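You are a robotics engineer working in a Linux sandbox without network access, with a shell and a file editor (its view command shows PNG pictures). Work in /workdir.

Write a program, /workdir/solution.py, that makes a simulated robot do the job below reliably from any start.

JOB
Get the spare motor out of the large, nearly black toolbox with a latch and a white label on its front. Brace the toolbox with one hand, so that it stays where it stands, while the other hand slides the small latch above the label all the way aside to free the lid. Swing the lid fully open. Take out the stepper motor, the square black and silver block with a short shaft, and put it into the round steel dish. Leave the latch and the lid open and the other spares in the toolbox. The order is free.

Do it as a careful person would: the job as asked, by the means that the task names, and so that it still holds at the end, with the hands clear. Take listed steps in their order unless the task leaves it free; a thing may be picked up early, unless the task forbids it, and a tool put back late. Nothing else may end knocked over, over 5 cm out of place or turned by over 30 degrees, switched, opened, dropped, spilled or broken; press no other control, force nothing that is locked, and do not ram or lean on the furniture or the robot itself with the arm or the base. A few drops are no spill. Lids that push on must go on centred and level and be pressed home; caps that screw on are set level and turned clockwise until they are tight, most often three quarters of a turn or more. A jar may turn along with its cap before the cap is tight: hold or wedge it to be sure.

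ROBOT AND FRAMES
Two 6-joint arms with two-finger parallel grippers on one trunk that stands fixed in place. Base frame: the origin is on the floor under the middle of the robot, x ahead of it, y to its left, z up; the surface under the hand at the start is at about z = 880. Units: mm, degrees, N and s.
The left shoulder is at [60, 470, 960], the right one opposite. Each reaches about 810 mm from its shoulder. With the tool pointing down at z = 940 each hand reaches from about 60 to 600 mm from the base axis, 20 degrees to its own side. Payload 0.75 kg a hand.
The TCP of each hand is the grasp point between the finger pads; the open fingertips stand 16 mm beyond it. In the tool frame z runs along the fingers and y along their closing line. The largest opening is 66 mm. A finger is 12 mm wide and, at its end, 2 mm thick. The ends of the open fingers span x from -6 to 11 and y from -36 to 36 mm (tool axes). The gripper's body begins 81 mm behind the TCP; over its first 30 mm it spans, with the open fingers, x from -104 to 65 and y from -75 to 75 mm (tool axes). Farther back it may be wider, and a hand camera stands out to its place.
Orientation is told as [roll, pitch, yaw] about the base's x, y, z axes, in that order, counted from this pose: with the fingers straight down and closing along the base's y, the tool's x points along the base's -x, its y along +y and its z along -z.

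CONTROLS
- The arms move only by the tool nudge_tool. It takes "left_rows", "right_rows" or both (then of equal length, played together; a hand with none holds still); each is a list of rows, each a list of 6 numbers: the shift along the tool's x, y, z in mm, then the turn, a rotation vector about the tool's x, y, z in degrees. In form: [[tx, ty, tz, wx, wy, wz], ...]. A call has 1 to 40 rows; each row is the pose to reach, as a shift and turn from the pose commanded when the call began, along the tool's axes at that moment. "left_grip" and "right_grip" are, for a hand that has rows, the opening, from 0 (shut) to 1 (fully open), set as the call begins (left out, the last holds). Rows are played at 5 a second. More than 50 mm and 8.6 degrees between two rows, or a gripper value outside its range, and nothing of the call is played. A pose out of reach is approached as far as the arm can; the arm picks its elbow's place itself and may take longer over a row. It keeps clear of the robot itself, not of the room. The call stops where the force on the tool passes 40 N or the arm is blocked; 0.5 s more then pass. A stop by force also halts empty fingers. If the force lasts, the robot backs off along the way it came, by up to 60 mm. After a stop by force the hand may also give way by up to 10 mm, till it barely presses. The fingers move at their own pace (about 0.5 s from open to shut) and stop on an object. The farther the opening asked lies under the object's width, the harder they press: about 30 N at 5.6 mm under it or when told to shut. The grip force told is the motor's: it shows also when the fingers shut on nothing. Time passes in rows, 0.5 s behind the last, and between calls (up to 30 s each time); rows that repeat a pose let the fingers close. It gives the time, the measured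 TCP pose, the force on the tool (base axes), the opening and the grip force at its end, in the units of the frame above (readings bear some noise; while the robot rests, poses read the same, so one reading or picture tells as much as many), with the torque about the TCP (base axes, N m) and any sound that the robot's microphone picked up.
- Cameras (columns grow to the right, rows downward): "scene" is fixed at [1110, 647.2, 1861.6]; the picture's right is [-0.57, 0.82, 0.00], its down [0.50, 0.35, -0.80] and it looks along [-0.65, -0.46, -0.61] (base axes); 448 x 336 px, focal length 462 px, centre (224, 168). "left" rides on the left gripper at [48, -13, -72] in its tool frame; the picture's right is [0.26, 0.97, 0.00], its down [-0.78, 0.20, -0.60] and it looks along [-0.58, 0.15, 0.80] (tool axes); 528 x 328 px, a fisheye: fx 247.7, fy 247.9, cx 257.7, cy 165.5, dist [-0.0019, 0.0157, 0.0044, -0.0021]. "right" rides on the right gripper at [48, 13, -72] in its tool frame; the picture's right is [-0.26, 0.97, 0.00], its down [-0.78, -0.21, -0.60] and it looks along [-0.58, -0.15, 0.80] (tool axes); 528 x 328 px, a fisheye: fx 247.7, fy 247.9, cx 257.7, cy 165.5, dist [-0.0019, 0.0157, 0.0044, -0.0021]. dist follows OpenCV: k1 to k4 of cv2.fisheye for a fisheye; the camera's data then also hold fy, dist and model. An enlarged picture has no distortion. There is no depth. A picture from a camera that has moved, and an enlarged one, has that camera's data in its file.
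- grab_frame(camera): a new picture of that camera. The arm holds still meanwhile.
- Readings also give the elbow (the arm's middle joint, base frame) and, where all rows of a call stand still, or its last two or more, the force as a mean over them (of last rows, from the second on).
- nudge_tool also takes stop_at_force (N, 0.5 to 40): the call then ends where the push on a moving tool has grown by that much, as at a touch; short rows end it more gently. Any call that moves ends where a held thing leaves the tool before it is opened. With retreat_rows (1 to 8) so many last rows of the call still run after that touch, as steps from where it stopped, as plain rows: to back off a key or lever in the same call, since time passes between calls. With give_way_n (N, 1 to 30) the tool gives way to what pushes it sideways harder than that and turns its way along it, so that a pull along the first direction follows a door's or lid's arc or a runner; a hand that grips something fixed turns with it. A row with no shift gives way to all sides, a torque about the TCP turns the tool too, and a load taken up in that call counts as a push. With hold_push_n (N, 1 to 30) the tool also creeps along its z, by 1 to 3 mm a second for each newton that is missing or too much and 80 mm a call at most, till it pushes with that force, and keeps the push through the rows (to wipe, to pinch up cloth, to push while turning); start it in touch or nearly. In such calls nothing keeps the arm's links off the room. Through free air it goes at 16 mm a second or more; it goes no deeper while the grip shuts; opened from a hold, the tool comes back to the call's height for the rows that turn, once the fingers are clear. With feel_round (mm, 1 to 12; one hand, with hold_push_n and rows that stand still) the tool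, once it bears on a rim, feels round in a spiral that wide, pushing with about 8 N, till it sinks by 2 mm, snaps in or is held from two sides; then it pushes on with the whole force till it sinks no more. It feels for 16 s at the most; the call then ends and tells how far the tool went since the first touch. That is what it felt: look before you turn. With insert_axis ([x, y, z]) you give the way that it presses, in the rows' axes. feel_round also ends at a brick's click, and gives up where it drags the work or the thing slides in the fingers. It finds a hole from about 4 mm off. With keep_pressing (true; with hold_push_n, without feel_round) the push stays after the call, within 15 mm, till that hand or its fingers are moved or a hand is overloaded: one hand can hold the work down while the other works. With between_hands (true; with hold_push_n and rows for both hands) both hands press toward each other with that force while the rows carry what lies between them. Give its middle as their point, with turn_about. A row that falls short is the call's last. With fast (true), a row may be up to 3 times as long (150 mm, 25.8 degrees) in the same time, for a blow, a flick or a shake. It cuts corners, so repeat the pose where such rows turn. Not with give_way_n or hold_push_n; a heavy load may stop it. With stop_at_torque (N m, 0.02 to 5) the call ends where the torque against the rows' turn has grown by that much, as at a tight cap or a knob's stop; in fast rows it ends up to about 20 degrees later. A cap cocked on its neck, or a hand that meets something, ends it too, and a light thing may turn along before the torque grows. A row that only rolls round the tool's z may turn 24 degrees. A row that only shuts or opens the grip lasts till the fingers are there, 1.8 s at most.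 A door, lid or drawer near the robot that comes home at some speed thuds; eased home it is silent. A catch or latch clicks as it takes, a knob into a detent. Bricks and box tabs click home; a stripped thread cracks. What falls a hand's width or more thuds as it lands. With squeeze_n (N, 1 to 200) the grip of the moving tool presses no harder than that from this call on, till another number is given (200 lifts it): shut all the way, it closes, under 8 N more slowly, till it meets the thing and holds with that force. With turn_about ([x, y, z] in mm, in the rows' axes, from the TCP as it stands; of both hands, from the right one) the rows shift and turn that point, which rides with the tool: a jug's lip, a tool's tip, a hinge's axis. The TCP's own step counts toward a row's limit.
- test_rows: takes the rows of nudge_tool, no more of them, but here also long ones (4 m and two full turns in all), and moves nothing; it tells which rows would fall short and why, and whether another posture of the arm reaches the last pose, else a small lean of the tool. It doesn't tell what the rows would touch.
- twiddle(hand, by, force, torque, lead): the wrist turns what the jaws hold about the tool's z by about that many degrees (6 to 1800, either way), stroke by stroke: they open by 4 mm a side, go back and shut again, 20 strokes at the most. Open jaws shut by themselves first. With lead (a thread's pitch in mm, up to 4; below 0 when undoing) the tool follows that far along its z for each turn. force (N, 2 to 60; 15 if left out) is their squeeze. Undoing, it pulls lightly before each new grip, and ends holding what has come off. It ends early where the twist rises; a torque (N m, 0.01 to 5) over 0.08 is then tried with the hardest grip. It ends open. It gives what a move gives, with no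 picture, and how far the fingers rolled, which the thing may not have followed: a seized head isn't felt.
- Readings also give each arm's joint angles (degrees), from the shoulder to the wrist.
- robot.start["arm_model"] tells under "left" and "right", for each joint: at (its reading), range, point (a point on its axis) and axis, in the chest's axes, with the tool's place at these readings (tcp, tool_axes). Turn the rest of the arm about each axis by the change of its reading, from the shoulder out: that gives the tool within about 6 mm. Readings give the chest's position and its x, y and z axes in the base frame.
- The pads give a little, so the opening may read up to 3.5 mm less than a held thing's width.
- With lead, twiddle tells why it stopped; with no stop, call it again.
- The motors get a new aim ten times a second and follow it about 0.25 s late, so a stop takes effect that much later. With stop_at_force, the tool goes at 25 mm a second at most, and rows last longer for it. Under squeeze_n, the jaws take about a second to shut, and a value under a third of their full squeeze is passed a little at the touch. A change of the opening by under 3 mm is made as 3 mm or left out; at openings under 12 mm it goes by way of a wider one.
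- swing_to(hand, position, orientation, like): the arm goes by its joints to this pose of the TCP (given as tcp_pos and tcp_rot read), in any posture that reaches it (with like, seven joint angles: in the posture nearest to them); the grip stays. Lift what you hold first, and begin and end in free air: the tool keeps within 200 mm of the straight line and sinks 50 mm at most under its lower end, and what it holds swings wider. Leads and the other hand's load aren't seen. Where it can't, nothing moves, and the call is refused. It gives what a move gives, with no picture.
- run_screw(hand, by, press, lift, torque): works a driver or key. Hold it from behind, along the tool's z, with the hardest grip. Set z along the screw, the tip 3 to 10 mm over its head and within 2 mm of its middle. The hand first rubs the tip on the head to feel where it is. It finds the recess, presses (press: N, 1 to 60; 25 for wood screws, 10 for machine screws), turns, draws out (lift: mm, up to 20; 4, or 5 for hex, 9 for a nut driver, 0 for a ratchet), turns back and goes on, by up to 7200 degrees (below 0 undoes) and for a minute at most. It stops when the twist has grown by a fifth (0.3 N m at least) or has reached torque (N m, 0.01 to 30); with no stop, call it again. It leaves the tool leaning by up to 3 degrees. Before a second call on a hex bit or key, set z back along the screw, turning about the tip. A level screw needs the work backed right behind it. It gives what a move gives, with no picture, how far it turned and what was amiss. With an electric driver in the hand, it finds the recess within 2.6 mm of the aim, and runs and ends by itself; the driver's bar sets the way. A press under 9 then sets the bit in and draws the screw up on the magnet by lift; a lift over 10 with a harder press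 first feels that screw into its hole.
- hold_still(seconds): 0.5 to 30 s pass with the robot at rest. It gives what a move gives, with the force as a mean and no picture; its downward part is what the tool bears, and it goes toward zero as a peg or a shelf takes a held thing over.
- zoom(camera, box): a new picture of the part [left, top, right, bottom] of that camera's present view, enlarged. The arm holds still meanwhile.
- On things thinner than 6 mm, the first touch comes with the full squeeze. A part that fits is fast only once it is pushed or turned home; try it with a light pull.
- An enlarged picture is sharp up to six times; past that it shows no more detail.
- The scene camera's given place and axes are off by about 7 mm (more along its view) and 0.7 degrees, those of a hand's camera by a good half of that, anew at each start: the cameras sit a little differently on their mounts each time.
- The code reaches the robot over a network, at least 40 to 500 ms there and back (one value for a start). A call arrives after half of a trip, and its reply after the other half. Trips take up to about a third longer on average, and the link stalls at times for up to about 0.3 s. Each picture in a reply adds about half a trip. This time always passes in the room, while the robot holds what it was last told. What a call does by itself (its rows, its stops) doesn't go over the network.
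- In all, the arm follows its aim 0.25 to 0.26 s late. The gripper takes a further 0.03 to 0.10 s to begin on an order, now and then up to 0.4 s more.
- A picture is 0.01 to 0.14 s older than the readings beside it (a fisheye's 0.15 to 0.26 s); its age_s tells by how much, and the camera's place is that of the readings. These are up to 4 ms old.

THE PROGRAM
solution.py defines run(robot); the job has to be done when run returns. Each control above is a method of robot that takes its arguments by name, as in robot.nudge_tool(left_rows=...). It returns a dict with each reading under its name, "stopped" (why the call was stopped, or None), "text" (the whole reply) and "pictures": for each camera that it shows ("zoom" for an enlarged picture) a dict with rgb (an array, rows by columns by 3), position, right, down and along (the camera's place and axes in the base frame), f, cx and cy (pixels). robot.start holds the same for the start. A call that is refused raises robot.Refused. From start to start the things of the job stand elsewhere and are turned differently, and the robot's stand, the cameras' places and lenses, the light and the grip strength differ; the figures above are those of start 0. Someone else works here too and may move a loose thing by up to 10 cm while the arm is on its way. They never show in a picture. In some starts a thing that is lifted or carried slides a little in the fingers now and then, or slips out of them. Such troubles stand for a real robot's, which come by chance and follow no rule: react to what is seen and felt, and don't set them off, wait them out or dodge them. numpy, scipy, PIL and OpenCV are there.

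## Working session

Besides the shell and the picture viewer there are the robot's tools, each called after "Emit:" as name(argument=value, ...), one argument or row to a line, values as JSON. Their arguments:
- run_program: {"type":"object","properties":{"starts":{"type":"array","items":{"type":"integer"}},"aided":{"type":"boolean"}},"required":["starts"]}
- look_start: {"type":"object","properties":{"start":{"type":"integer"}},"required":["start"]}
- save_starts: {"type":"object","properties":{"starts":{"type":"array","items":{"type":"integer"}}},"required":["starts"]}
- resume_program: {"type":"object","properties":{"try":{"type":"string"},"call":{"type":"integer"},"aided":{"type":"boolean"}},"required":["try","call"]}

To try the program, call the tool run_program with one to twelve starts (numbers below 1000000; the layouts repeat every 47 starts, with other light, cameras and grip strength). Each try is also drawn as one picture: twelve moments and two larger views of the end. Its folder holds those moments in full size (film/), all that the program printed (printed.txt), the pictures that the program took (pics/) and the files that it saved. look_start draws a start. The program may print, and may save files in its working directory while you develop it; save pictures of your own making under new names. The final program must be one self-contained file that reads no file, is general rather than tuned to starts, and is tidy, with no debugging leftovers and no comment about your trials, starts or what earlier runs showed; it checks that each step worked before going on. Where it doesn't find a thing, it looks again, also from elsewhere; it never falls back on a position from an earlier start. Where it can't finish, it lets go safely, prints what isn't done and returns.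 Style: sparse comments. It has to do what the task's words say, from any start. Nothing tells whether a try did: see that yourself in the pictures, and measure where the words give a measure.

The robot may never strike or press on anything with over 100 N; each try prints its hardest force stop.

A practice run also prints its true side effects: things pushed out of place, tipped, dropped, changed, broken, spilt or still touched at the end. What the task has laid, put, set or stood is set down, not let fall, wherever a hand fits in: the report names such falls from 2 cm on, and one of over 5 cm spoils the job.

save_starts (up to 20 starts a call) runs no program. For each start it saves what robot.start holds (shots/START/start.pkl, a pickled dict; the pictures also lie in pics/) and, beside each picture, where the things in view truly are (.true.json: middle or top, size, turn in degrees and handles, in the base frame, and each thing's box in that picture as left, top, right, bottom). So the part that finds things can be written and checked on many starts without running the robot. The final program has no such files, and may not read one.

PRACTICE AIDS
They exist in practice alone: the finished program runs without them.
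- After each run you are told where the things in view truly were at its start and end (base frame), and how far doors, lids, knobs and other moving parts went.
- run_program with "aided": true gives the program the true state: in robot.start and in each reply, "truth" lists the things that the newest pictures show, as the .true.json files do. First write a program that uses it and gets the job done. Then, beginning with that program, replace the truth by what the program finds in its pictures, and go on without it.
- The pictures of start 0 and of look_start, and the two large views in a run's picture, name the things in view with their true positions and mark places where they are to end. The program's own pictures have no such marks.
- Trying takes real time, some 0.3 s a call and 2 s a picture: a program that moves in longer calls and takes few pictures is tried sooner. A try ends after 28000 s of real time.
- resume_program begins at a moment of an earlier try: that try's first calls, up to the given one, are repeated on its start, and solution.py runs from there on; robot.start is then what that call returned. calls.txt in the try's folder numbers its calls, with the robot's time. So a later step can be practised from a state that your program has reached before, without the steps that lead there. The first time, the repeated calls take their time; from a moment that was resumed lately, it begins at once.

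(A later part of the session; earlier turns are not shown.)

View /workdir/v/a.png

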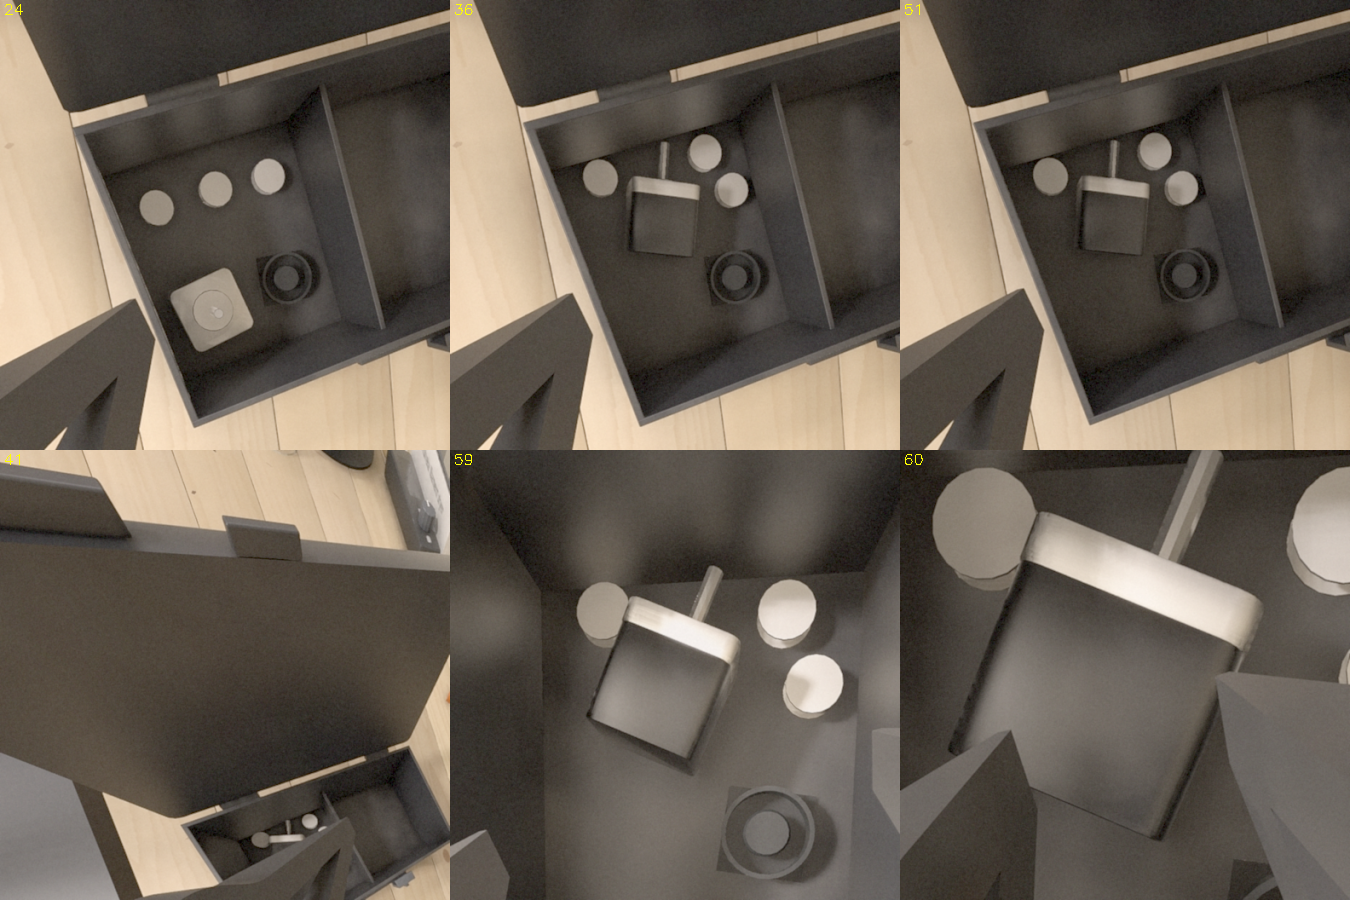

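```bash
cd /workdir; ls; wc -l src/*.py; cat build.sh
```

```text
__pycache__
ba.py
build.sh
e1.py
e10.py
e11.py
e2.py
e3.py
e4.py
e5.py
e6.py
e7.py
e8.py
e9.py
ed.py
ex1.py
ex2.py
ex3.py
ex4.py
fing.py
fix.pkl
fr.py
kept.py
kfit.py
lg.sh
lib0.py
ls.sh
lv.sh
mont.py
mp.py
o1.txt
o2.txt
offc.py
offd.py
offl.py
offm.py
offm2.py
p1.py
p2.py
pics
rect.py
runs
shots
sk.py
sol_old.py
solution.py
src
src_bak1
src_bak2
src_bak3
src_bak4
src_bak5
src_bak6
src_bak7
src_bak8
start0
summ.py
t1.py
t10.py
t11.py
t12.py
t13.py
t14.py
t15.py
t16.py
t17.py
t18.py
t19.py
t2.py
t20.py
t21.py
t22.py
t23.py
t24.py
t25.py
t26.py
t27.py
t28.py
t29.py
t3.py
t30.py
t31.py
t32.py
t33.py
t34.py
t35.py
t36.py
t37.py
t38.py
t39.py
t4.py
t40.py
t41.py
t42.py
t43.py
t44.py
t45.py
t46.py
t47.py
t48.py
t49.py
t5.py
t50.py
t51.py
t52.py
t6.py
t60.py
t61.py
t62.py
t63.py
t64.py
t7.py
t8.py
t9.py
tab.py
top.py
truthlib.py
v
   161 src/a_geom.py
   242 src/b_arm.py
   187 src/c_view.py
   162 src/d_hand.py
   196 src/e_things.py
   100 src/f_motor.py
   565 src/g_job.py
   407 src/h_fetch.py
    87 src/i_main.py
    32 src/x1.py
     9 src/x2.py
    28 src/y1.py
    34 src/y2.py
    14 src/y3.py
     9 src/y4.py
    21 src/y5.py
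  2254 total
cd /workdir; cat src/[a-i]_*.py src/x1.py src/x2.py > solution.py
```

```bash
cd /workdir; cat src/f_motor.py
```

```text
# ---------------------------------------------------------------- the motor (origin in its face, z along its shaft)

MOTOR = ((-17.5, -17.5, -36), (17.5, 17.5, 0))
MOTOR_BLACK = ((-17, -17, -35.8), (17, 17, -7))
MOTOR_HULL = np.r_[corners(*MOTOR), [[0, 0, 22]]]
MOTOR_MIDDLE = np.array([0, 0, -18.0])


def face_edges(count):
    return np.concatenate([moved(pose(turn(a * Z)), edge((17.7, -15, 0), (17.7, 15, 0), -X, count)) for a in (0, 90, 180, 270)])


def peaks(scores, places, yaws, period, count):
    """Poses at the highest of the scores by yaw and place, kept apart."""
    for _ in range(count):
        i, k = np.unravel_index(scores.argmax(), scores.shape)
        yield pose(turn(yaws[i] * Z), places[k])
        far = np.linalg.norm(places - places[k], axis=1)
        scores -= 0.15 * (far < 14) + 9 * np.outer(np.abs(wrap(yaws - yaws[i], period)) < 14, far < 5)


def search_face(view, places):
    """The likeliest poses of the motor's silver face at these places."""
    shine, edges, yaws, scores = np.log(view.silver + 12), face_edges(5), np.arange(0, 90, 9), []
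    for yaw in yaws:
        inside, outside = (view.at(shine, places[:, None] + (edges[:, 0] + d * edges[:, 2]) @ turn(yaw * Z).T, np.nan) for d in (3, -3))
        sides = np.nan_to_num(np.clip(inside - outside, -0.3, 0.6), nan=0.15).reshape(-1, 4, 5).mean(2)
        scores.append(sides.mean(1) + sides.min(1))
    return list(peaks(np.array(scores), places, yaws, 90, 10))


def fit_face(view, face):
    edges, scale = face_edges(16), view.scale(face[:3, 3])
    x, shown, good = fit_edges(view, lambda x: moved(nudged(face, x), edges), np.zeros(6), [12, 12, 12, 1.0, 1.0, 8],
                               scale * np.array([4, 2.5, 1.2, 0.8]), 0.15, max(1.5, 0.5 * scale), "silver")
    face = nudged(face, x)
    tones = view.at(view.light, apply(face, np.r_[0.55 * edges[:, 0], 0.8 * edges[:, 0]]), -1)
    return share(shown, good) * ramp(np.percentile(tones[tones >= min(tones.max(), 0)], 80), 25, 55), face


def tilt_of(motor):
    return math.degrees(math.acos(np.clip(motor[2, 2], -1, 1)))


def lying(motor):
    return tilt_of(motor) > 15


def leaning(motor):
    return lying(motor) and abs(tilt_of(motor) - 90) > 6


def resting(middle, yaw, tilt):
    """The motor's pose, tipped so far from upright, with its middle here."""
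    return placed(turn(yaw * Z) @ turn(tilt * X), MOTOR_MIDDLE, middle)


def black_outlines(view, motor):
    """Two outlines of a lying motor's black part: all of it, and its upper side alone, as the others may mirror the table."""
    eye, edges = apply(inv(motor), view.camera[:3, 3]), cuboid_edges(*MOTOR_BLACK, 3)
    capped, upper = edges[:, 0, 2] == MOTOR_BLACK[1][2], edges[:, 0, 1] == MOTOR_BLACK[1][1]
    beside = edges[:, 0] + 1.5 * edges[:, 2]
    shown, outer = ~blocked(eye, beside, [block(np.eye(4), *MOTOR)], 1), ~blocked(eye, beside, [block(np.eye(4), *MOTOR_BLACK)])
    edges[capped, 2] = Z
    return edges[shown & (capped | outer)], edges[upper] * [[1, 1, 1], [1, 1, 1], [1, 0, 1]]


def fit_side(view, motor, edges):
    """Fit an outline of a lying motor; the fit counts for less without the silver cap at its end."""
    middle, scale, slack = pose(p=MOTOR_MIDDLE), view.scale(motor[:3, 3]), 12 if leaning(motor) else 0.5
    start, edges = motor @ middle, moved(inv(middle), edges)
    x, shown, good = fit_edges(view, lambda x: moved(nudged(start, x), edges), np.zeros(6), [15, 15, 4, slack, slack, 8],
                               scale * np.array([9, 5, 2.5, 1.5]), 0.18, max(1.5, 1.2 * scale))
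    motor = nudged(start, x) @ inv(middle)
    cap, black, behind = (np.log(np.median(view.at(view.silver, apply(motor, grid(range(-12, 13, 3), [17], [z])), 0)) + 12)
                          for z in (-3.5, -20, -39.5))
    return share(shown, good) * (0.6 + 0.4 * ramp(cap - behind, 0, 0.15)) * ramp(cap - black, 0.1, 0.4), motor


def dark_patches(view, middles):
    """The places where a small dark block best stands out from a bright ground."""
    dark = ramp(-view.against_wood[0], 0.45, 0.9)
    inside, around = (view.at(dark, middles[:, None] + circle(r, 17, 16)[:, 0], unseen).mean(1) for r, unseen in ((12, 0), (32, 0.3)))
    return [spot[:3, 3] for spot in peaks((inside - around)[None], middles, np.zeros(1), 360, 4)]


def middle_height(tilt):
    return 18 * (abs(math.cos(math.radians(tilt))) + math.sin(math.radians(tilt)))


def find_standing(view, floors, expected):
    """The motor upright at one of these places. Gives the share of its face's outline that fits, and its pose."""
    return max((fit_face(view, face) for face in search_face(view, floors + 36 * Z) + expected), key=lambda fit: fit[0])


def find_lying(view, floors, yaws, tilt):
    motors = [resting(middle, yaw, tilt) for middle in dark_patches(view, floors + middle_height(tilt) * Z) for yaw in yaws]
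    return max((fit_side(view, motor, edges) for motor in motors for edges in black_outlines(view, motor)), key=lambda fit: fit[0])
```

```bash
cd /workdir; cat src/h_fetch.py
```

```text
# ---------------------------------------------------------------- the motor's way to the dish

PINCH = TIP - 6.5 * Z
SHAFT_GRIPS = ((1.0, 22.0, 12.0), (1.8, 16.0, 13.0), (3.0, 15.0, 15.5))  # cost, opening, height over the face
BODY_OPENING = 58.0


class Grasp:
    """A way to take the motor. The fingers close level but for the cant, which the motor will follow."""

    def __init__(self, hand, motor, opening, point, azimuth, dip, roll, cant=0):
        self.hand, self.opening, self.dip, self.roll = hand, opening, dip, roll
        R = aimed(azimuth, dip, roll)
        self.pose = placed(R @ turn(cant * X), PINCH, point)
        self.held = inv(placed(R, PINCH, point)) @ motor

    def set_downs(self, place):
        """(cost, pose) of ways to stand the motor at this place."""
        for aside, lean in itertools.product((0, -25, 25, -55, 55), (0, 8, -8, -15, -22)):
            R = aimed(self.hand.bearing(place) + aside, self.dip + lean, self.roll)
            T = placed(R, apply(self.held, MOTOR_MIDDLE), place + (18 + 0.25 * abs(lean)) * Z)
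            yield self.hand.effort([T, shifted(T, 30 * Z)]) + (lean / 9) ** 2 + (aside / 120) ** 2, T

    def raised(self, T, shift):
        T = shifted(T, shift)
        return self.hand.eased(T, apply(T @ self.held, MOTOR_MIDDLE))

    def way_back(self, T):
        back = shifted(T, -45 * T[:3, 2])
        return [back, self.hand.eased(shifted(back, 40 * Z), back[:3, 3])]


class Fetcher(Opener):
    def __init__(self, robot):
        super().__init__(robot)
        self.motor = self.grasp = self.trace = None
        self.laid, self.relays, self.tried = False, 0, []

    def middle(self):
        return apply(self.motor, MOTOR_MIDDLE)

    def top(self):
        """The frame of the motor's upper side."""
        return pose(turn(yaw_of(self.motor) * Z), self.middle() + 18 * Z)

    def in_box(self):
        return bool(distances([self.middle()], [block(self.box, *BODY)])[0] < 0)

    def in_dish(self):
        return np.linalg.norm((self.middle() - self.dish[:3, 3])[:2]) < DISH_RADIUS - 18

    # ---- finding it

    def floor(self, places):
        """The places, dropped onto the table or the floor of the toolbox or the dish."""
        places = np.array(places, float) * (1, 1, 0) + TABLE * Z
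        boxed = distances(places + 44 * Z, [block(self.box, *BODY)]) < 0
        dished = np.linalg.norm(places - self.dish[:3, 3], axis=1) < DISH_RADIUS
        return places + (FLOOR * boxed + DISH_FLOOR * dished)[:, None] * Z

    def sight_motor(self, view, around, reach, fallen=False):
        """The motor near this place: in the stance it is known to have, else upright or, if it may have fallen,
        on a side or against the dish's wall."""
        places = near(pose(p=around), reach, 3)
        floors = self.floor(places[np.abs(distances(places + 44 * Z, [block(self.box, *BODY)]) + 1) > 12])
        known = [] if self.motor is None else [self.motor]
        if known and lying(self.motor):
            quality, motor = find_lying(view, floors, yaw_of(self.motor) + np.array([-8, 0, 8]), tilt_of(self.motor))
        else:
            quality, motor = find_standing(view, floors, known)
        if fallen:
            bright = np.median(view.at(view.against_wood[0], apply(motor, 0.7 * face_edges(5)[:, 0]), 0)) > -0.5
            dished = floors[floors[:, 2] == TABLE + DISH_FLOOR]
            fits = [(quality * bright, motor)]
            for spots, tilt, doubt in ((floors, 90, 0.08), (dished, 65, 0.14), (dished, 35, 0.16)):
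                if len(spots):
                    fit, on_side = find_lying(view, spots, range(0, 360, 15), tilt)
                    fits.append((fit - doubt, on_side))
            quality, motor = max(fits, key=lambda fit: fit[0])
        if DEBUG: print('  motor', round(quality, 2), round(tilt_of(motor)), apply(inv(self.box), motor[:3, 3]).round(1), round(wrap(yaw_of(motor) - yaw_of(self.box), 90)))
        boxed_as_known = known and self.in_box() and gap(motor, self.motor)[0] < 20  # part of its face may mirror a dark wall
        if quality < (0.45 if boxed_as_known else 0.6):
            raise Lost("the motor is not where it was")
        return motor

    def look_into_box(self, x):
        points = apply(self.box, grid(x + np.linspace(-54, 54, 5), np.linspace(-60, 64, 5), [40]))
        eyes = [((dx / 70) ** 2 + (y / 70) ** 2 + ((z - 290) / 100) ** 2, apply(self.box, (x + dx, y, z)))
                for dx, y, z in grid((-50, 0, 50), (-80, -40, 0), (250, 310))]
        hand, viewpoint = self.take_viewpoint(points, eyes)
        self.fix_on_outline(hand)
        if hand.sees(hand.tool, points) < 5:
            self.go(hand, viewpoint)
        view = self.look(hand, points, 0.2)
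        seen = self.sight_motor(view, apply(self.box, (x, 0, 0)), 85)
        rise = (TABLE + FLOOR + 36 - seen[2, 3]) * Z
        if abs(rise[2]) > 28:
            raise Lost("the motor is not in the toolbox")
        view.camera, seen = shifted(view.camera, rise), shifted(seen, rise)
        quality, box = fit_body(view, self.box, self.lid, seen[:3, 3])
        if DEBUG: print('  body', round(quality, 2), apply(inv(box), seen[:3, 3]).round(1))
        seen = self.box @ inv(box) @ seen if quality > 0.7 else seen
        self.motor = flat_pose(*seen[:2, 3], yaw_of(seen), TABLE + FLOOR + 36)

    def look_at_table(self, around, reach):
        points = near(pose(p=around), reach / 2, reach / 2) + 20 * Z
        eyes = [((x * x + y * y) / 120 ** 2, np.r_[around[:2], TABLE] + (x, y, 290)) for x, y in grid((-120, -60, 0), (-120, -60, 0, 60, 120))]
        hand, _ = self.take_viewpoint(points, eyes)
        if np.linalg.norm((around - self.dish[:3, 3])[:2]) < DISH_RADIUS + 30:
            self.fix_on_dish(hand)
        view = self.look(hand, points, 0.6)
        seen = self.sight_motor(view, around, reach, fallen=True)
        middle, tilt = apply(seen, MOTOR_MIDDLE), tilt_of(seen) * lying(seen)
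        self.motor = resting(view.on_level(view.project(middle), self.floor([middle])[0, 2] + middle_height(tilt)), yaw_of(seen), tilt)

    def seek(self):
        """Look for the motor where it was last, then in the toolbox and farther around."""
        if DEBUG: stage('seek')
        looks = [(self.look_into_box, x) for x in (-58, 55)]
        if self.trace is not None:
            outside = distances([np.r_[self.trace[:2], TABLE + 44]], [block(self.box, *BODY)])[0]
            looks = looks if outside < 100 else []
            looks.insert(2 * (outside < 0), (self.look_at_table, self.trace, 110))
            looks += [(self.look_at_table, self.trace + 130 * heading(a), 110) for a in range(0, 360, 72)]
        for look, *where in looks:
            try:
                return look(*where)
            except Stopped:
                raise
            except Failed:
                continue
        raise Lost("did not find the motor")

    # ---- planning

    def grasps(self, hand):
        """(cost, grasp) by the shaft or by the body. The ends of a lying motor are taken above its shaft."""
        straight, cants = hand.bearing(self.middle()), (0, -6, 6, -12, 12)
        if lying(self.motor):
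            ways = [(BODY_OPENING, self.middle() + (3 if a % 180 else 12) * Z, yaw_of(self.motor) + a, cant, 0 if a % 180 else 1.5)
                    for a, cant in itertools.product((90, 270) if leaning(self.motor) else range(0, 360, 90), cants)]
        else:
            ways = [(BODY_OPENING, self.middle(), yaw_of(self.motor) + a, 0, 0) for a in range(0, 360, 90)]
            ways += [(opening, apply(self.motor, height * Z), straight + aside, cant, cost)
                     for (cost, opening, height), aside, cant in itertools.product(SHAFT_GRIPS, range(-90, 91, 10), cants)]
        for dip, roll, (opening, point, azimuth, cant, cost) in itertools.product(range(90, 44, -5), (0, 180), ways):
            yield cost + ((90 - dip) / 32) ** 2 + (cant / 9) ** 2, Grasp(hand, self.motor, opening, point, azimuth, dip, roll, cant)

    def over_motor(self, grasp, height, roll=0):
        """A pose for looking at the motor, with the fingertips about so far above it."""
        distance, top, R = 88 + height / -grasp.pose[2, 2], self.top()[:3, 3], grasp.pose[:3, :3] @ turn(roll * Z)
        return grasp.hand.eased(placed(R, np.array([48 - 0.24 * distance, 0, distance - 72]), top), top)

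    def plan_looks(self, grasp, things):
        """The cost, and two poses to look at the motor from: turned as for the grasp, or rolled where a wall would hide it."""
        hand, face = grasp.hand, apply(self.top(), face_edges(5)[:, 0])

        def further(poses):
            effort = hand.effort([*poses, grasp.pose])
            if effort == math.inf:
                return effort
            hidden = sum(weight * blocked((T @ hand.camera)[:3, 3], face, things, 1).mean() for T, weight in zip(poses, (0.3, 1)))
            return 0.3 * effort + 7 * hidden + tight(hand.room(poses, things, OPEN), 5, 18)

        rolls = (0, -45, 45, -85, 85) if self.in_box() else (0,)
        return least_costly([((roll / 60) ** 2, [self.over_motor(grasp, height, roll) for height in (125, 70)]) for roll in rolls], further)

    def pick_poses(self, grasp):
        """Two poses on the way to the grasp, and those of the lift."""
        T, inward = grasp.pose, np.zeros(3)
        if self.in_box():
            inward = np.r_[0.3 * (apply(self.box, (math.copysign(58, apply(inv(self.box), self.middle())[0]), 0, 0)) - self.middle())[:2], 0]
        heights = (45, 80, 112) if self.in_box() else (45, 75) if self.in_dish() else (50,)
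        return [self.over_motor(grasp, 70), shifted(T, -28 * T[:3, 2]), shifted(T, 16 * Z),
                *(grasp.raised(T, height * Z + inward) for height in heights)]

    def brink(self, point):
        """Cost of having the motor near the table's edge."""
        return (max(0.0, self.table_edge + 85 - point[0]) / 22) ** 2

    def dish_spots(self):
        return [(0, self.dish[:3, 3] + DISH_FLOOR * Z)]

    def handover(self, spot, things):
        """Cost for the left hand of taking the motor from this spot, with some reach to spare."""
        hand, options = self.left, []
        bearing = hand.bearing(spot)
        for dip, (aside, roll) in itertools.product(range(90, 44, -5), ((0, 0), (-30, 180), (30, 180))):
            T = placed(aimed(bearing + aside, dip, roll), PINCH, spot + 48 * Z)
            options.append((((90 - dip) / 32) ** 2 + 0.7 * hand.effort([shifted(T, 10 * heading(bearing) + 25 * Z)]), T))
        return least_costly(options, lambda T: tight(hand.room([T], things, SHAFT_GRIPS[0][1]), 14, 34))[0]

    def bare_spots(self, grasp):
        """(cost, place) of bare spots on the table that both this grasp and the left hand reach, best first."""
        if self.spots is None:
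            spots, things = grid(np.arange(self.table_edge + 45, 560, 20), np.arange(-200, 370, 20), [TABLE]), self.box_blocks() + self.around()
            patch = near(pose(), 55, 11) - TABLE * Z
            patches = np.maximum(spots[:, None] + patch, (self.table_edge + 20, -np.inf, 0))
            wood = np.max([view.at(view.woody, patches, 0) for view in self.views], 0).mean(1)
            costs = [tight(room, 42, 125) + 30 * (1 - share) + self.brink(spot)
                     for spot, share, room in zip(spots, wood, distances(spots + 20 * Z, things))]
            self.spots = [(cost + self.handover(spot, things), spot) for cost, spot in zip(costs, spots) if cost < 9]
        reach = 590 + 200 * math.cos(math.radians(grasp.dip - 22))
        spots = [(cost + (max(0.0, math.dist(spot, grasp.hand.shoulder) - reach + 130) / 45) ** 2, cost, spot) for cost, spot in self.spots]
        return [(cost, spot) for _, cost, spot in sorted(spots, key=lambda spot: spot[0]) if cost < 14]

    def put_options(self, grasp, places):
        """The ways to stand the motor at these (cost, place) pairs, and how to reckon their further cost."""
        hand, things = grasp.hand, grown(self.box_blocks() + self.around(), 15)

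        def further(T):
            back = grasp.way_back(T)
            if any(hand.posture(step) is None for step in back):
                return math.inf
            room = min(hand.room([T], things, grasp.opening, behind=55), 12 + hand.room(back, things, grasp.opening, behind=55))
            return tight(room, 3, 30) + 0.1 * hand.effort([T, *(grasp.raised(T, z * Z) for z in (50, 85))])

        return [(cost + more, T) for cost, place in places for more, T in grasp.set_downs(place)], further

    def plan_put(self, grasp, places):
        hand, (options, further) = grasp.hand, self.put_options(grasp, places)
        options = [(cost + (np.abs(hand.posture(T) - hand.q).max() / 170) ** 2, T) for cost, T in options if cost < math.inf]
        return self.cheapest(options, further, "to set the motor down")

    def plan_pick(self):
        """A grasp, and the poses to look from before it."""
        things = (grown(self.box_blocks(hollow=True), 12 * (not self.in_box())) + BACKDROP
                  + grown(self.dish_blocks(hollow=True), 12 * (not self.in_dish())))
        onward = {}

        def way_on(grasp):
            hand, stance = grasp.hand, (grasp.hand, grasp.dip, grasp.roll, grasp.opening == BODY_OPENING)
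            if stance not in onward:
                places = [(cost, spot + 20 * heading(hand.bearing(spot))) for cost, spot in self.dish_spots()]
                onward[stance] = least_costly(*self.put_options(grasp, places))[0]
                if hand is self.right and onward[stance] > 3:
                    relay = 2.5 + 3 * self.relays + least_costly(*self.put_options(grasp, self.bare_spots(grasp)[:25]))[0]
                    onward[stance] = min(onward[stance], relay)
            return onward[stance]

        def further(grasp):
            hand = grasp.hand
            cost = tight(hand.room([grasp.pose], things, grasp.opening), 1, 10)
            if cost == math.inf:
                return cost
            poses = self.pick_poses(grasp)
            if hand.effort(poses) == math.inf:
                return math.inf
            return (cost + 0.3 * hand.effort(poses) + gap(poses[0], grasp.pose)[1] / 12 + way_on(grasp)
                    + tight(hand.room(poses, things, grasp.opening), 1, 6) + self.plan_looks(grasp, things)[0])

        def repeats(grasp):
            return sum(far < 25 and angle < 30 for far, angle in (gap(T, grasp.pose) for T in self.tried))

        options = [(cost + 0.5 * hand.effort([grasp.pose]) + 1.5 * repeats(grasp), grasp)
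                   for hand in self.hands for cost, grasp in self.grasps(hand)]
        grasp = self.cheapest(options, further, "to take the motor")
        self.tried.append(grasp.pose)
        return grasp, self.plan_looks(grasp, things)[1]

    # ---- taking and carrying it

    def fix_on_motor(self, hand, reach):
        view = self.look(hand, apply(self.top(), corners((-reach, -reach, 0), (reach, reach, 0))), 0.3 + 0.2 * lying(self.motor))
        eye = view.camera[:3, 3]
        for low, high in WALLS:
            if blocked(eye, apply(self.top(), 1.4 * face_edges(3)[:, 0]), [block(self.box, low, high)], 1).any():
                view.hide(apply(self.box, corners(low, high)), 2 * view.scale(self.middle()))
        seen = self.sight_motor(view, self.middle(), reach)
        twist = wrap(yaw_of(self.motor) - yaw_of(seen), 90)
        if DEBUG: print('  shift', (self.motor - seen)[:3, 3].round(1), round(twist, 1))
        if abs(twist) > 10 or abs(seen[2, 3] - self.motor[2, 3]) > 0.45 * reach:
            raise Lost("the motor does not stand as it did")
        hand.locate(placed(turn(twist * Z), seen[:3, 3], self.motor[:3, 3]) @ hand.tool)

    def pick(self):
        try:
            grasp, (far, close) = self.plan_pick()
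        except NoWay:
            self.laid = self.in_dish()
            raise
        hand = grasp.hand
        if DEBUG: stage('pick'); print('pick', hand.name, grasp.opening, describe(grasp.pose[:3, :3]), round(hand.room([grasp.pose], self.box_blocks(True), grasp.opening), 1))
        above, before, *lift = self.pick_poses(grasp)
        self.park(hand.partner)
        self.go(hand, far)
        if self.in_box():
            with contextlib.suppress(Lost):
                self.fix_on_outline(hand)
        with contextlib.suppress(*[Lost] * self.in_box()):
            self.fix_on_motor(hand, 45)
        hand.settle(close, 2.5, 10)
        self.fix_on_motor(hand, 27)
        hand.grip(grasp.opening)
        if gap(close, above)[1] > 20:
            hand.move(above, pace=12)
        self.retreat = hand, [before, above]
        hand.settle(before, 1.2, 6)
        if grasp.opening != BODY_OPENING:
            with contextlib.suppress(*[Lost] * self.in_box()):
                self.fix_on_motor(hand, 14)
        hand.settle(blend(before, grasp.pose, 0.6), 1.2, 4)
        hand.move(grasp.pose, pace=3, load=0)
        if DEBUG: print('  at grasp', (hand.tool - grasp.pose)[:3, 3].round(1))
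        self.grasp, self.laid, hand.cargo = grasp, False, apply(grasp.held, MOTOR_HULL)
        hand.grip(0.0, 5)
        if DEBUG: print('  width', hand.width)
        self.check_hold()
        self.retreat = hand, lift
        hand.move(lift[0], pace=7, load=0)
        self.retreat = hand, lift[-1:]
        hand.move(*lift[1:], pace=12, load=0)
        self.retreat = None

    def check_hold(self):
        hand = self.grasp.hand
        if not (hand.width > 25 if self.grasp.opening == BODY_OPENING else 1 < hand.width < 10):
            raise Lost("the motor is not in the fingers")
        self.motor = hand.tool @ self.grasp.held
        self.trace = self.middle()

    def carry(self, goal):
        """Take the motor to a pose by the way on which a slip does least harm: low, and well in from the table's edge."""
        hand, middle = self.grasp.hand, apply(self.grasp.held, MOTOR_MIDDLE)
        things, first, last = self.obstacles(hand), hand.q, hand.posture(goal)
        start, end = apply(hand.tool, middle), apply(goal, middle)
        if last is None or math.dist(start, end) < 70:
            return self.go(hand, goal)
        least = min(14, hand.clearance(first, things), hand.clearance(last, things))

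        def posture_at(point):
            done, left = math.dist(start, point), math.dist(point, end)
            q = first + (last - first) * done / (done + left)
            T = hand.as_true(hand.fk(q))
            R = turn((hand.bearing(point) - hand.bearing(apply(T, middle))) * Z) @ T[:3, :3]
            return hand.ik(hand.as_read(placed(R, middle, point)), q)

        def toll(point):
            q = posture_at(point)
            cost = 1 + awkward(q) / 2 + self.brink(point) + ((point[2] - 18 - TABLE) / 70) ** 2
            return cost if cost == math.inf else cost + 3 * tight(hand.clearance(q, things), least, 45)

        way = cheapest_way(start, end, toll)
        count = 0 if way is None else int(max(1.5 * len(way), np.abs(last - first).max() / 4)) + 2
        path = [posture_at(point) for point in along_way(way, count)] if count else [None]
        if DEBUG: print('  carry', count, way is not None and way.round().astype(int).tolist())
        if any(q is None or hand.clearance(q, things) < 0.6 * least for q in path) or np.abs(np.diff(path, axis=0)).max() > 25:
            return self.go(hand, goal)
        hand.drive(path)

    def fix_on_dish(self, hand):
        view = self.look(hand, apply(self.dish, circle(DISH_RADIUS, DISH_HEIGHT, 8)[:, 0]), 0.45)
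        view.hide(apply(self.box, corners(BODY[0], LID[1])))
        quality, seen = find_dish(view, near(self.dish, 130, 6))
        if DEBUG: print('  dish', round(quality, 2), seen is not None and (seen - self.dish)[:3, 3].round())
        if quality < 0.35:
            raise Lost("the dish is not where it was")
        self.dish = flat_pose(*seen[:2, 3], 0)

    def set_down(self, target):
        hand = self.grasp.hand
        self.retreat = hand, [self.grasp.raised(target, 75 * Z)]
        hand.move(self.grasp.raised(target, 50 * Z), shifted(target, 28 * Z), pace=12, load=0)
        self.check_hold()
        self.laid = True
        if not hand.touch_down(target, 25) or hand.tool[2, 3] > target[2, 3] + 20:
            raise Lost("the motor does not come to rest where it should")
        if DEBUG: print('  down', (hand.tool - target)[:3, 3].round(1), hand.width)
        self.check_hold()
        hand.hold(hand.q)
        self.retreat = hand, self.grasp.way_back(hand.tool)
        self.let_go()
        self.withdraw()

    def let_go(self):
        hand, opening = self.grasp.hand, self.grasp.opening
        self.motor, self.grasp, hand.cargo = None, None, hand.cargo[:0]
        hand.grip(opening)

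    def put_at(self, target):
        hand = self.grasp.hand
        if DEBUG: print('put', describe(target[:3, :3]), target[:3, 3].round())
        self.carry(self.grasp.raised(target, 75 * Z))
        self.set_down(target)
        self.park(hand)

    def put_aside(self):
        self.relays += 1
        self.put_at(self.plan_put(self.grasp, self.bare_spots(self.grasp)[:120]))

    def put(self):
        """Stand the motor in the dish, or, where this hand cannot, on the table for the other one."""
        grasp, hand = self.grasp, self.grasp.hand
        if DEBUG: stage('put')
        self.check_hold()
        try:
            self.carry(grasp.raised(self.plan_put(grasp, self.dish_spots()), 85 * Z))
            self.check_hold()
            self.fix_on_dish(hand)
            target = self.plan_put(grasp, self.dish_spots())
        except NoWay:
            self.setbacks += 1
            self.put_aside()
        else:
            self.put_at(target)
```

```bash
cd /workdir; cat src/i_main.py src/x1.py src/x2.py; cat src/c_view.py
```

```text
# ---------------------------------------------------------------- the job

LID_ANGLES = [LID_OPEN, 80, 62, 44, 22, 0]
SETBACKS, STEPS = 13, 90


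class Job(Fetcher):
    def __init__(self, robot):
        super().__init__(robot)
        self.surveyed = self.opened = False

    def undone(self):
        states = {"the latch is not aside": self.unlatched, "the lid is not fully open": self.opened,
                  "the motor is not in the dish": self.laid and self.motor is not None and self.in_dish()}
        return [text for text, done in states.items() if not done]

    def take_stock(self):
        if DEBUG: stage('survey')
        for hand in self.hands:
            self.calibrate(hand)
        self.survey(LID_ANGLES if self.lid_tries else [0])
        self.unlatched &= self.lid > 0 or not self.lid_tries
        self.surveyed, self.opened = True, self.lid == LID_OPEN
        if DEBUG: check(self)

    def step(self):
        if self.grasp:
            self.put()
        elif not self.surveyed:
            self.take_stock()
        elif not self.unlatched:
            self.slide_latch()
        elif not self.opened:
            self.open_lid()
            self.take_stock()
            if not self.opened:
                raise Failed("the lid did not come fully open")
        elif self.motor is None:
            self.seek()
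        else:
            self.pick()

    def recover(self):
        """Set the motor down if it is held, get clear of things, and forget what may have changed."""
        self.surveyed = False
        if self.grasp:
            hand = self.grasp.hand
            hand.hold(hand.q)
            try:
                self.check_hold()
            except Lost:
                self.trace = apply(hand.tool @ self.grasp.held, MOTOR_MIDDLE)
                self.let_go()
        self.withdraw()
        if self.grasp:
            self.put_aside()
        self.motor = None
        for hand in self.hands:
            self.park(hand)

    def work(self):
        troubles = (Failed, self.robot.Refused)
        for _ in range(STEPS):
            if self.surveyed and not self.undone() or self.setbacks > SETBACKS:
                break
            try:
                self.step()
            except troubles as trouble:
                print("Setback:", trouble)
                self.setbacks += 1
                for _ in range(3):
                    with contextlib.suppress(*troubles):
                        self.recover()
                        break
        if self.grasp:
            with contextlib.suppress(*troubles):
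                self.put_aside()
        for hand in self.hands:
            with contextlib.suppress(*troubles):
                self.park(hand)
        print("Not done: " + "; ".join(self.undone()) if self.undone() else "Done: the toolbox is open and the motor is in the dish.")


def run(robot):
    Job(robot).work()

DEBUG=True
LOG=[];KEPT=[];JOB=None;STAGE=['start']
np.set_printoptions(suppress=True,precision=2,linewidth=170)
def describe(R):
    z=R[:,2];az=math.degrees(math.atan2(z[1],z[0]));dip=math.degrees(math.asin(np.clip(-z[2],-1,1)))
    return round(az),round(dip),round(rotvec(aimed(az,dip).T@R)[2])
TRUTH={};FIRST={}
def note(reply):
    for t in reply.get('truth') or []: TRUTH[t['name']]=t;FIRST.setdefault(t['name'],t)
def true_box():
    if 'spares case' not in TRUTH: return ''
    a,b=FIRST['spares case'],TRUTH['spares case'];d=turn(-a['yaw']*Z)@np.subtract(b['centre'],a['centre'])
    return 'T %.0f %.0f %.0f L%s'%(d[0],d[1],wrap(b['yaw']-a['yaw']),TRUTH.get('spares case latch',{}).get('now'))
def log(h,reply):
    note(reply)
    LOG.append((h.name,h.q,h.ik(h.aim,h.q),h.lead.copy(),h.force,reply[h.name+'_ft_torque'],reply['stopped']))
    if reply['stopped'] or 'short' in reply['text'] or reply.get('sound'): print('REPLY',h.name,reply['stopped'],reply.get('sound'),h.width,h.force)
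def keep(h,view,reply):
    note(reply)
    KEPT.append(dict(stage=STAGE[0],hand=h.name if h else 'scene',pic=reply['pictures'].get('zoom') or reply['pictures']['scene'],camera=view.camera,hidden=view.hidden.copy(),tool=h.tool if h else None,reading=h.reading if h else None,width=h.width if h else None,truth=reply.get('truth'),box=JOB.box,dish=JOB.dish,lid=JOB.lid,qs=[k.q for k in JOB.hands]))
def stage(s): STAGE[0]=s;print('==',s)
def dump():
    import pickle,zlib
    for k in KEPT:
        k['pic']=dict(k['pic']);k['pic']['rgb']=cv2.imencode('.png',np.asarray(k['pic']['rgb']))[1];k['hidden']=cv2.imencode('.png',k['hidden'])[1]
    pickle.dump(KEPT,open('kept.pkl','wb'));pickle.dump(LOG,open('log.pkl','wb'))
SETBACKS=9
def prime(robot):
    r=robot.hold_still(seconds=0.5);r['pictures']={n:robot.grab_frame(camera=n)['pictures'][n] for n in('left','right')};robot.start=r
def check(j):
    print('SURVEY box',j.box[:2,3].round(),round(yaw_of(j.box)),'dish',j.dish[:2,3].round(),'lid',j.lid)
def run(robot):
    import io,contextlib,traceback
    global JOB
    buf=io.StringIO()
    with contextlib.redirect_stdout(buf):
        try: JOB=Job(robot);JOB.work()
        except Exception as e: traceback.print_exc(file=buf);print(repr(e))
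        finally: dump()
    s=buf.getvalue();open('out.txt','w').write(s);L=s.splitlines();print('|'.join([l[:60] for l in L[:-1] if l.startswith('Setback')]+L[-1:]))

# ---------------------------------------------------------------- pictures

def camera_pose(picture):
    axes = np.column_stack([picture["right"], picture["down"], picture["along"]])
    return pose(Rotation.from_matrix(axes).as_matrix(), picture["position"])


def pixel(picture, points):
    """Where points in the camera's own frame fall in its whole picture, fisheye or not."""
    p = np.asarray(points, float)
    off = np.hypot(p[..., 0], p[..., 1]) + 1e-9
    scale = np.arctan2(off, p[..., 2]) / off if picture.get("model") == "fisheye" else 1 / np.maximum(p[..., 2], 1)
    return p[..., :2] * (picture["f"] * scale)[..., None] + (picture["cx"], picture["cy"])


def ramp(value, low, high):
    return np.clip((value - low) / (high - low), 0, 1)


class View:
    """A picture without distortion, and the pose of the camera that took it."""

    def __init__(self, picture, camera):
        self.rgb = np.asarray(picture["rgb"]).astype(np.float32)
        self.f, self.centre = picture["f"], np.array([picture["cx"], picture["cy"]]) - 0.5
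        self.camera = camera
        self.size = np.array(self.rgb.shape[1::-1])
        self.light = cv2.GaussianBlur(self.rgb.mean(2), (0, 0), 0.8)
        self.tone = np.log(self.light + 12)
        soft = cv2.GaussianBlur(self.rgb, (0, 0), 1.2) + 8
        self.warmth = np.log(soft[..., 0] / soft[..., 2])
        self.hidden = np.zeros(self.light.shape, np.uint8)

    def project(self, points):
        p = (np.asarray(points, float) - self.camera[:3, 3]) @ self.camera[:3, :3]
        return self.centre + self.f * p[..., :2] / np.maximum(p[..., 2:], 1)

    def rays(self, uv):
        d = (np.asarray(uv, float) - self.centre) / self.f
        return np.concatenate([d, np.ones_like(d[..., :1])], -1) @ self.camera[:3, :3].T

    def on_level(self, uv, height):
        d = self.rays(uv)
        return self.camera[:3, 3] + d * (height - self.camera[2, 3]) / d[..., 2:]

    def scale(self, point):
        """Pixels to a millimetre at this point."""
        return self.f / max((point - self.camera[:3, 3]) @ self.camera[:3, 2], 1)

    def sample(self, image, uv):
        flat = np.asarray(uv, np.float32).reshape(-1, 2)
        padded = np.resize(flat, (-(-len(flat) // 1024), 1024, 2))
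        values = cv2.remap(image, padded, None, cv2.INTER_LINEAR, borderMode=cv2.BORDER_REPLICATE)
        return values.ravel()[:len(flat)].reshape(np.shape(uv)[:-1])

    def at(self, image, points, unseen):
        """What an image of this view holds at points in the room."""
        uv = self.project(points)
        return np.where(self.shows(uv), self.sample(image, uv), unseen)

    def against_wood(self):
        """Tone and warmth, counted from those of the bare table: the warm, bright part of the picture."""
        seen = self.hidden == 0
        tone, warmth = self.tone[seen], self.warmth[seen]
        bright = tone > np.percentile(tone, 97) - 0.6
        bare = bright & (warmth >= np.percentile(warmth[bright], 85) - 0.12)
        return self.tone - np.median(tone[bare]), self.warmth - np.median(warmth[bare])

    def woody(self):
        tone, warmth = self.against_wood
        return ramp(warmth, -0.2, -0.08) * ramp(tone, -0.8, -0.5)

    def glow(self):
        """Brightness, with what is greyer than wood toned down."""
        return self.light * np.exp(np.clip(self.against_wood[1], -0.4, 0))

    def silver(self):
        """Brightness, with what is greyer than wood toned up."""
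        return self.light * np.exp(-2.5 * np.clip(self.against_wood[1], -0.25, 0.05))

    def shows(self, uv):
        return ((uv > 1) & (uv < self.size - 2)).all(-1) & (self.sample(self.hidden, uv) == 0)

    def hide(self, points, margin=0):
        """Leave out what lies behind the convex hull of these points."""
        hull = cv2.convexHull(np.clip(self.project(points), -9000, 9000).round().astype(np.int32))
        cv2.fillConvexPoly(self.hidden, hull, 255)
        if margin:
            cv2.polylines(self.hidden, [hull], True, 255, 2 * int(margin))

    def normals(self, edges):
        """Picture points of model edges, and unit normals toward their brighter side."""
        uv = self.project(edges[:, 0])
        along = unit(self.project(edges[:, 0] + edges[:, 1]) - uv + 1e-9)
        normal = np.stack([-along[:, 1], along[:, 0]], -1)
        side = ((self.project(edges[:, 0] + edges[:, 2]) - uv) * normal).sum(-1)
        return uv, normal * np.where(side < 0, -1, 1)[:, None]

    def match(self, edges, reach, contrast, cue):
        """Look across each edge for a step up in the image named by cue; "relief" takes a step either way.
        Gives points, normals and which were found."""
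        uv, normal = self.normals(edges)
        offsets = np.arange(-reach - 2, reach + 2.1, 0.5)
        lines = uv[:, None] + offsets[:, None] * normal[:, None]
        profile = self.sample(self.light if cue == "relief" else getattr(self, cue), lines)
        step = profile[:, 6:] - profile[:, :-6]
        step = np.abs(step) if cue == "relief" else step
        offsets, rows = offsets[3:-3], np.arange(len(uv))
        relative = step / ((profile[:, 6:] + profile[:, :-6]) / 2 + 12)
        weight = self.shows(lines[:, 3:-3]) * (1 - 0.4 * (offsets / (reach + 1)) ** 2)
        k = 1 + np.argmax((np.sqrt(np.maximum(step, 0) * np.maximum(relative, 0)) * weight)[:, 1:-1], 1)
        a, b, c = step[rows, k - 1], step[rows, k], step[rows, k + 1]
        at = offsets[k] + 0.25 * np.clip((a - c) / np.minimum(a - 2 * b + c, -1e-6), -2, 2)
        found = (relative[rows, k] > contrast) & self.shows(uv) & (weight[rows, k] > 0)
        return uv + at[:, None] * normal, normal, found


def edge(a, b, brighter, count):
    """Samples of a straight edge: rows of point, direction and the way to its brighter side."""
    a, b = np.asarray(a, float), np.asarray(b, float)
    t = (np.arange(count) + 1.0)[:, None] / (count + 1)
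    return np.stack([a + t * (b - a), np.tile(unit(b - a), (count, 1)), np.tile(unit(brighter), (count, 1))], 1)


def outline(points, counts):
    """Edges of a flat polygon that is brighter than what is around it."""
    middle = np.mean(points, 0)
    return np.concatenate([edge(a, b, middle - (a + b) / 2, n) for a, b, n in zip(points, np.roll(points, -1, 0), counts)])


def circle(radius, height, count):
    out = np.array([heading(a) for a in np.linspace(0, 360, count, endpoint=False)])
    return np.stack([radius * out + height * Z, np.cross(Z, out), out], 1)


def cuboid_edges(low, high, spacing):
    """The twelve edges of a dark cuboid."""
    middle = np.add(low, high) / 2
    return np.concatenate([edge(a, b, np.sign((a + b) / 2 - middle), max(1, round(np.abs(b - a).max() / spacing)))
                           for a, b in itertools.combinations(corners(low, high), 2) if np.count_nonzero(a - b) == 1])


def moved(T, edges):
    out = edges @ T[:3, :3].T
    out[:, 0] += T[:3, 3]
    return out


def on_steps(view, edges, contrast, within, cue):
    """For each edge, whether it shows and whether it lies on a step in the picture."""
    target, _, found = view.match(edges, round(2 * within), contrast, cue)
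    uv = view.project(edges[:, 0])
    return view.shows(uv), found & (np.linalg.norm(target - uv, axis=1) < within)


def fit_edges(view, model, x, spread, reaches, contrast, within=1.5, cue="light"):
    """Fit the parameters of model(x) -> edges to the picture; spread is how far each may be from zero.
    Gives the parameters, and which edges show and which fit."""
    x, prior = np.array(x, float), np.diag(1 / np.square(spread))
    for reach in reaches:
        target, normal, found = view.match(model(x), max(2, round(reach)), contrast, cue)
        if found.sum() < 6:
            break

        def misses(x):
            return ((view.project(model(x)[:, 0]) - target) * normal).sum(1)[found]

        for leeway in (0.9, 0.6, 0.4, 0.3):
            r = misses(x)
            J = np.stack([(misses(x + d) - r) / 0.01 for d in 0.01 * np.eye(len(x))], 1)
            w = 1 / (1 + (r / max(0.6, leeway * reach)) ** 2) ** 2 / max(1, reach / 3) ** 2
            x -= np.linalg.solve(J.T @ (w[:, None] * J) + prior, J.T @ (w * r) + prior @ x)
    return x, *on_steps(view, model(x), contrast, within, cue)


def share(shown, good):
    return good.sum() / (shown.sum() + 0.3 * (~shown).sum() + 1)


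def nudged(T, x):
    """A pose shifted by x[:3] and turned by x[3:] about its own origin."""
    return pose(turn(x[3:6]) @ T[:3, :3], T[:3, 3] + x[:3])
```

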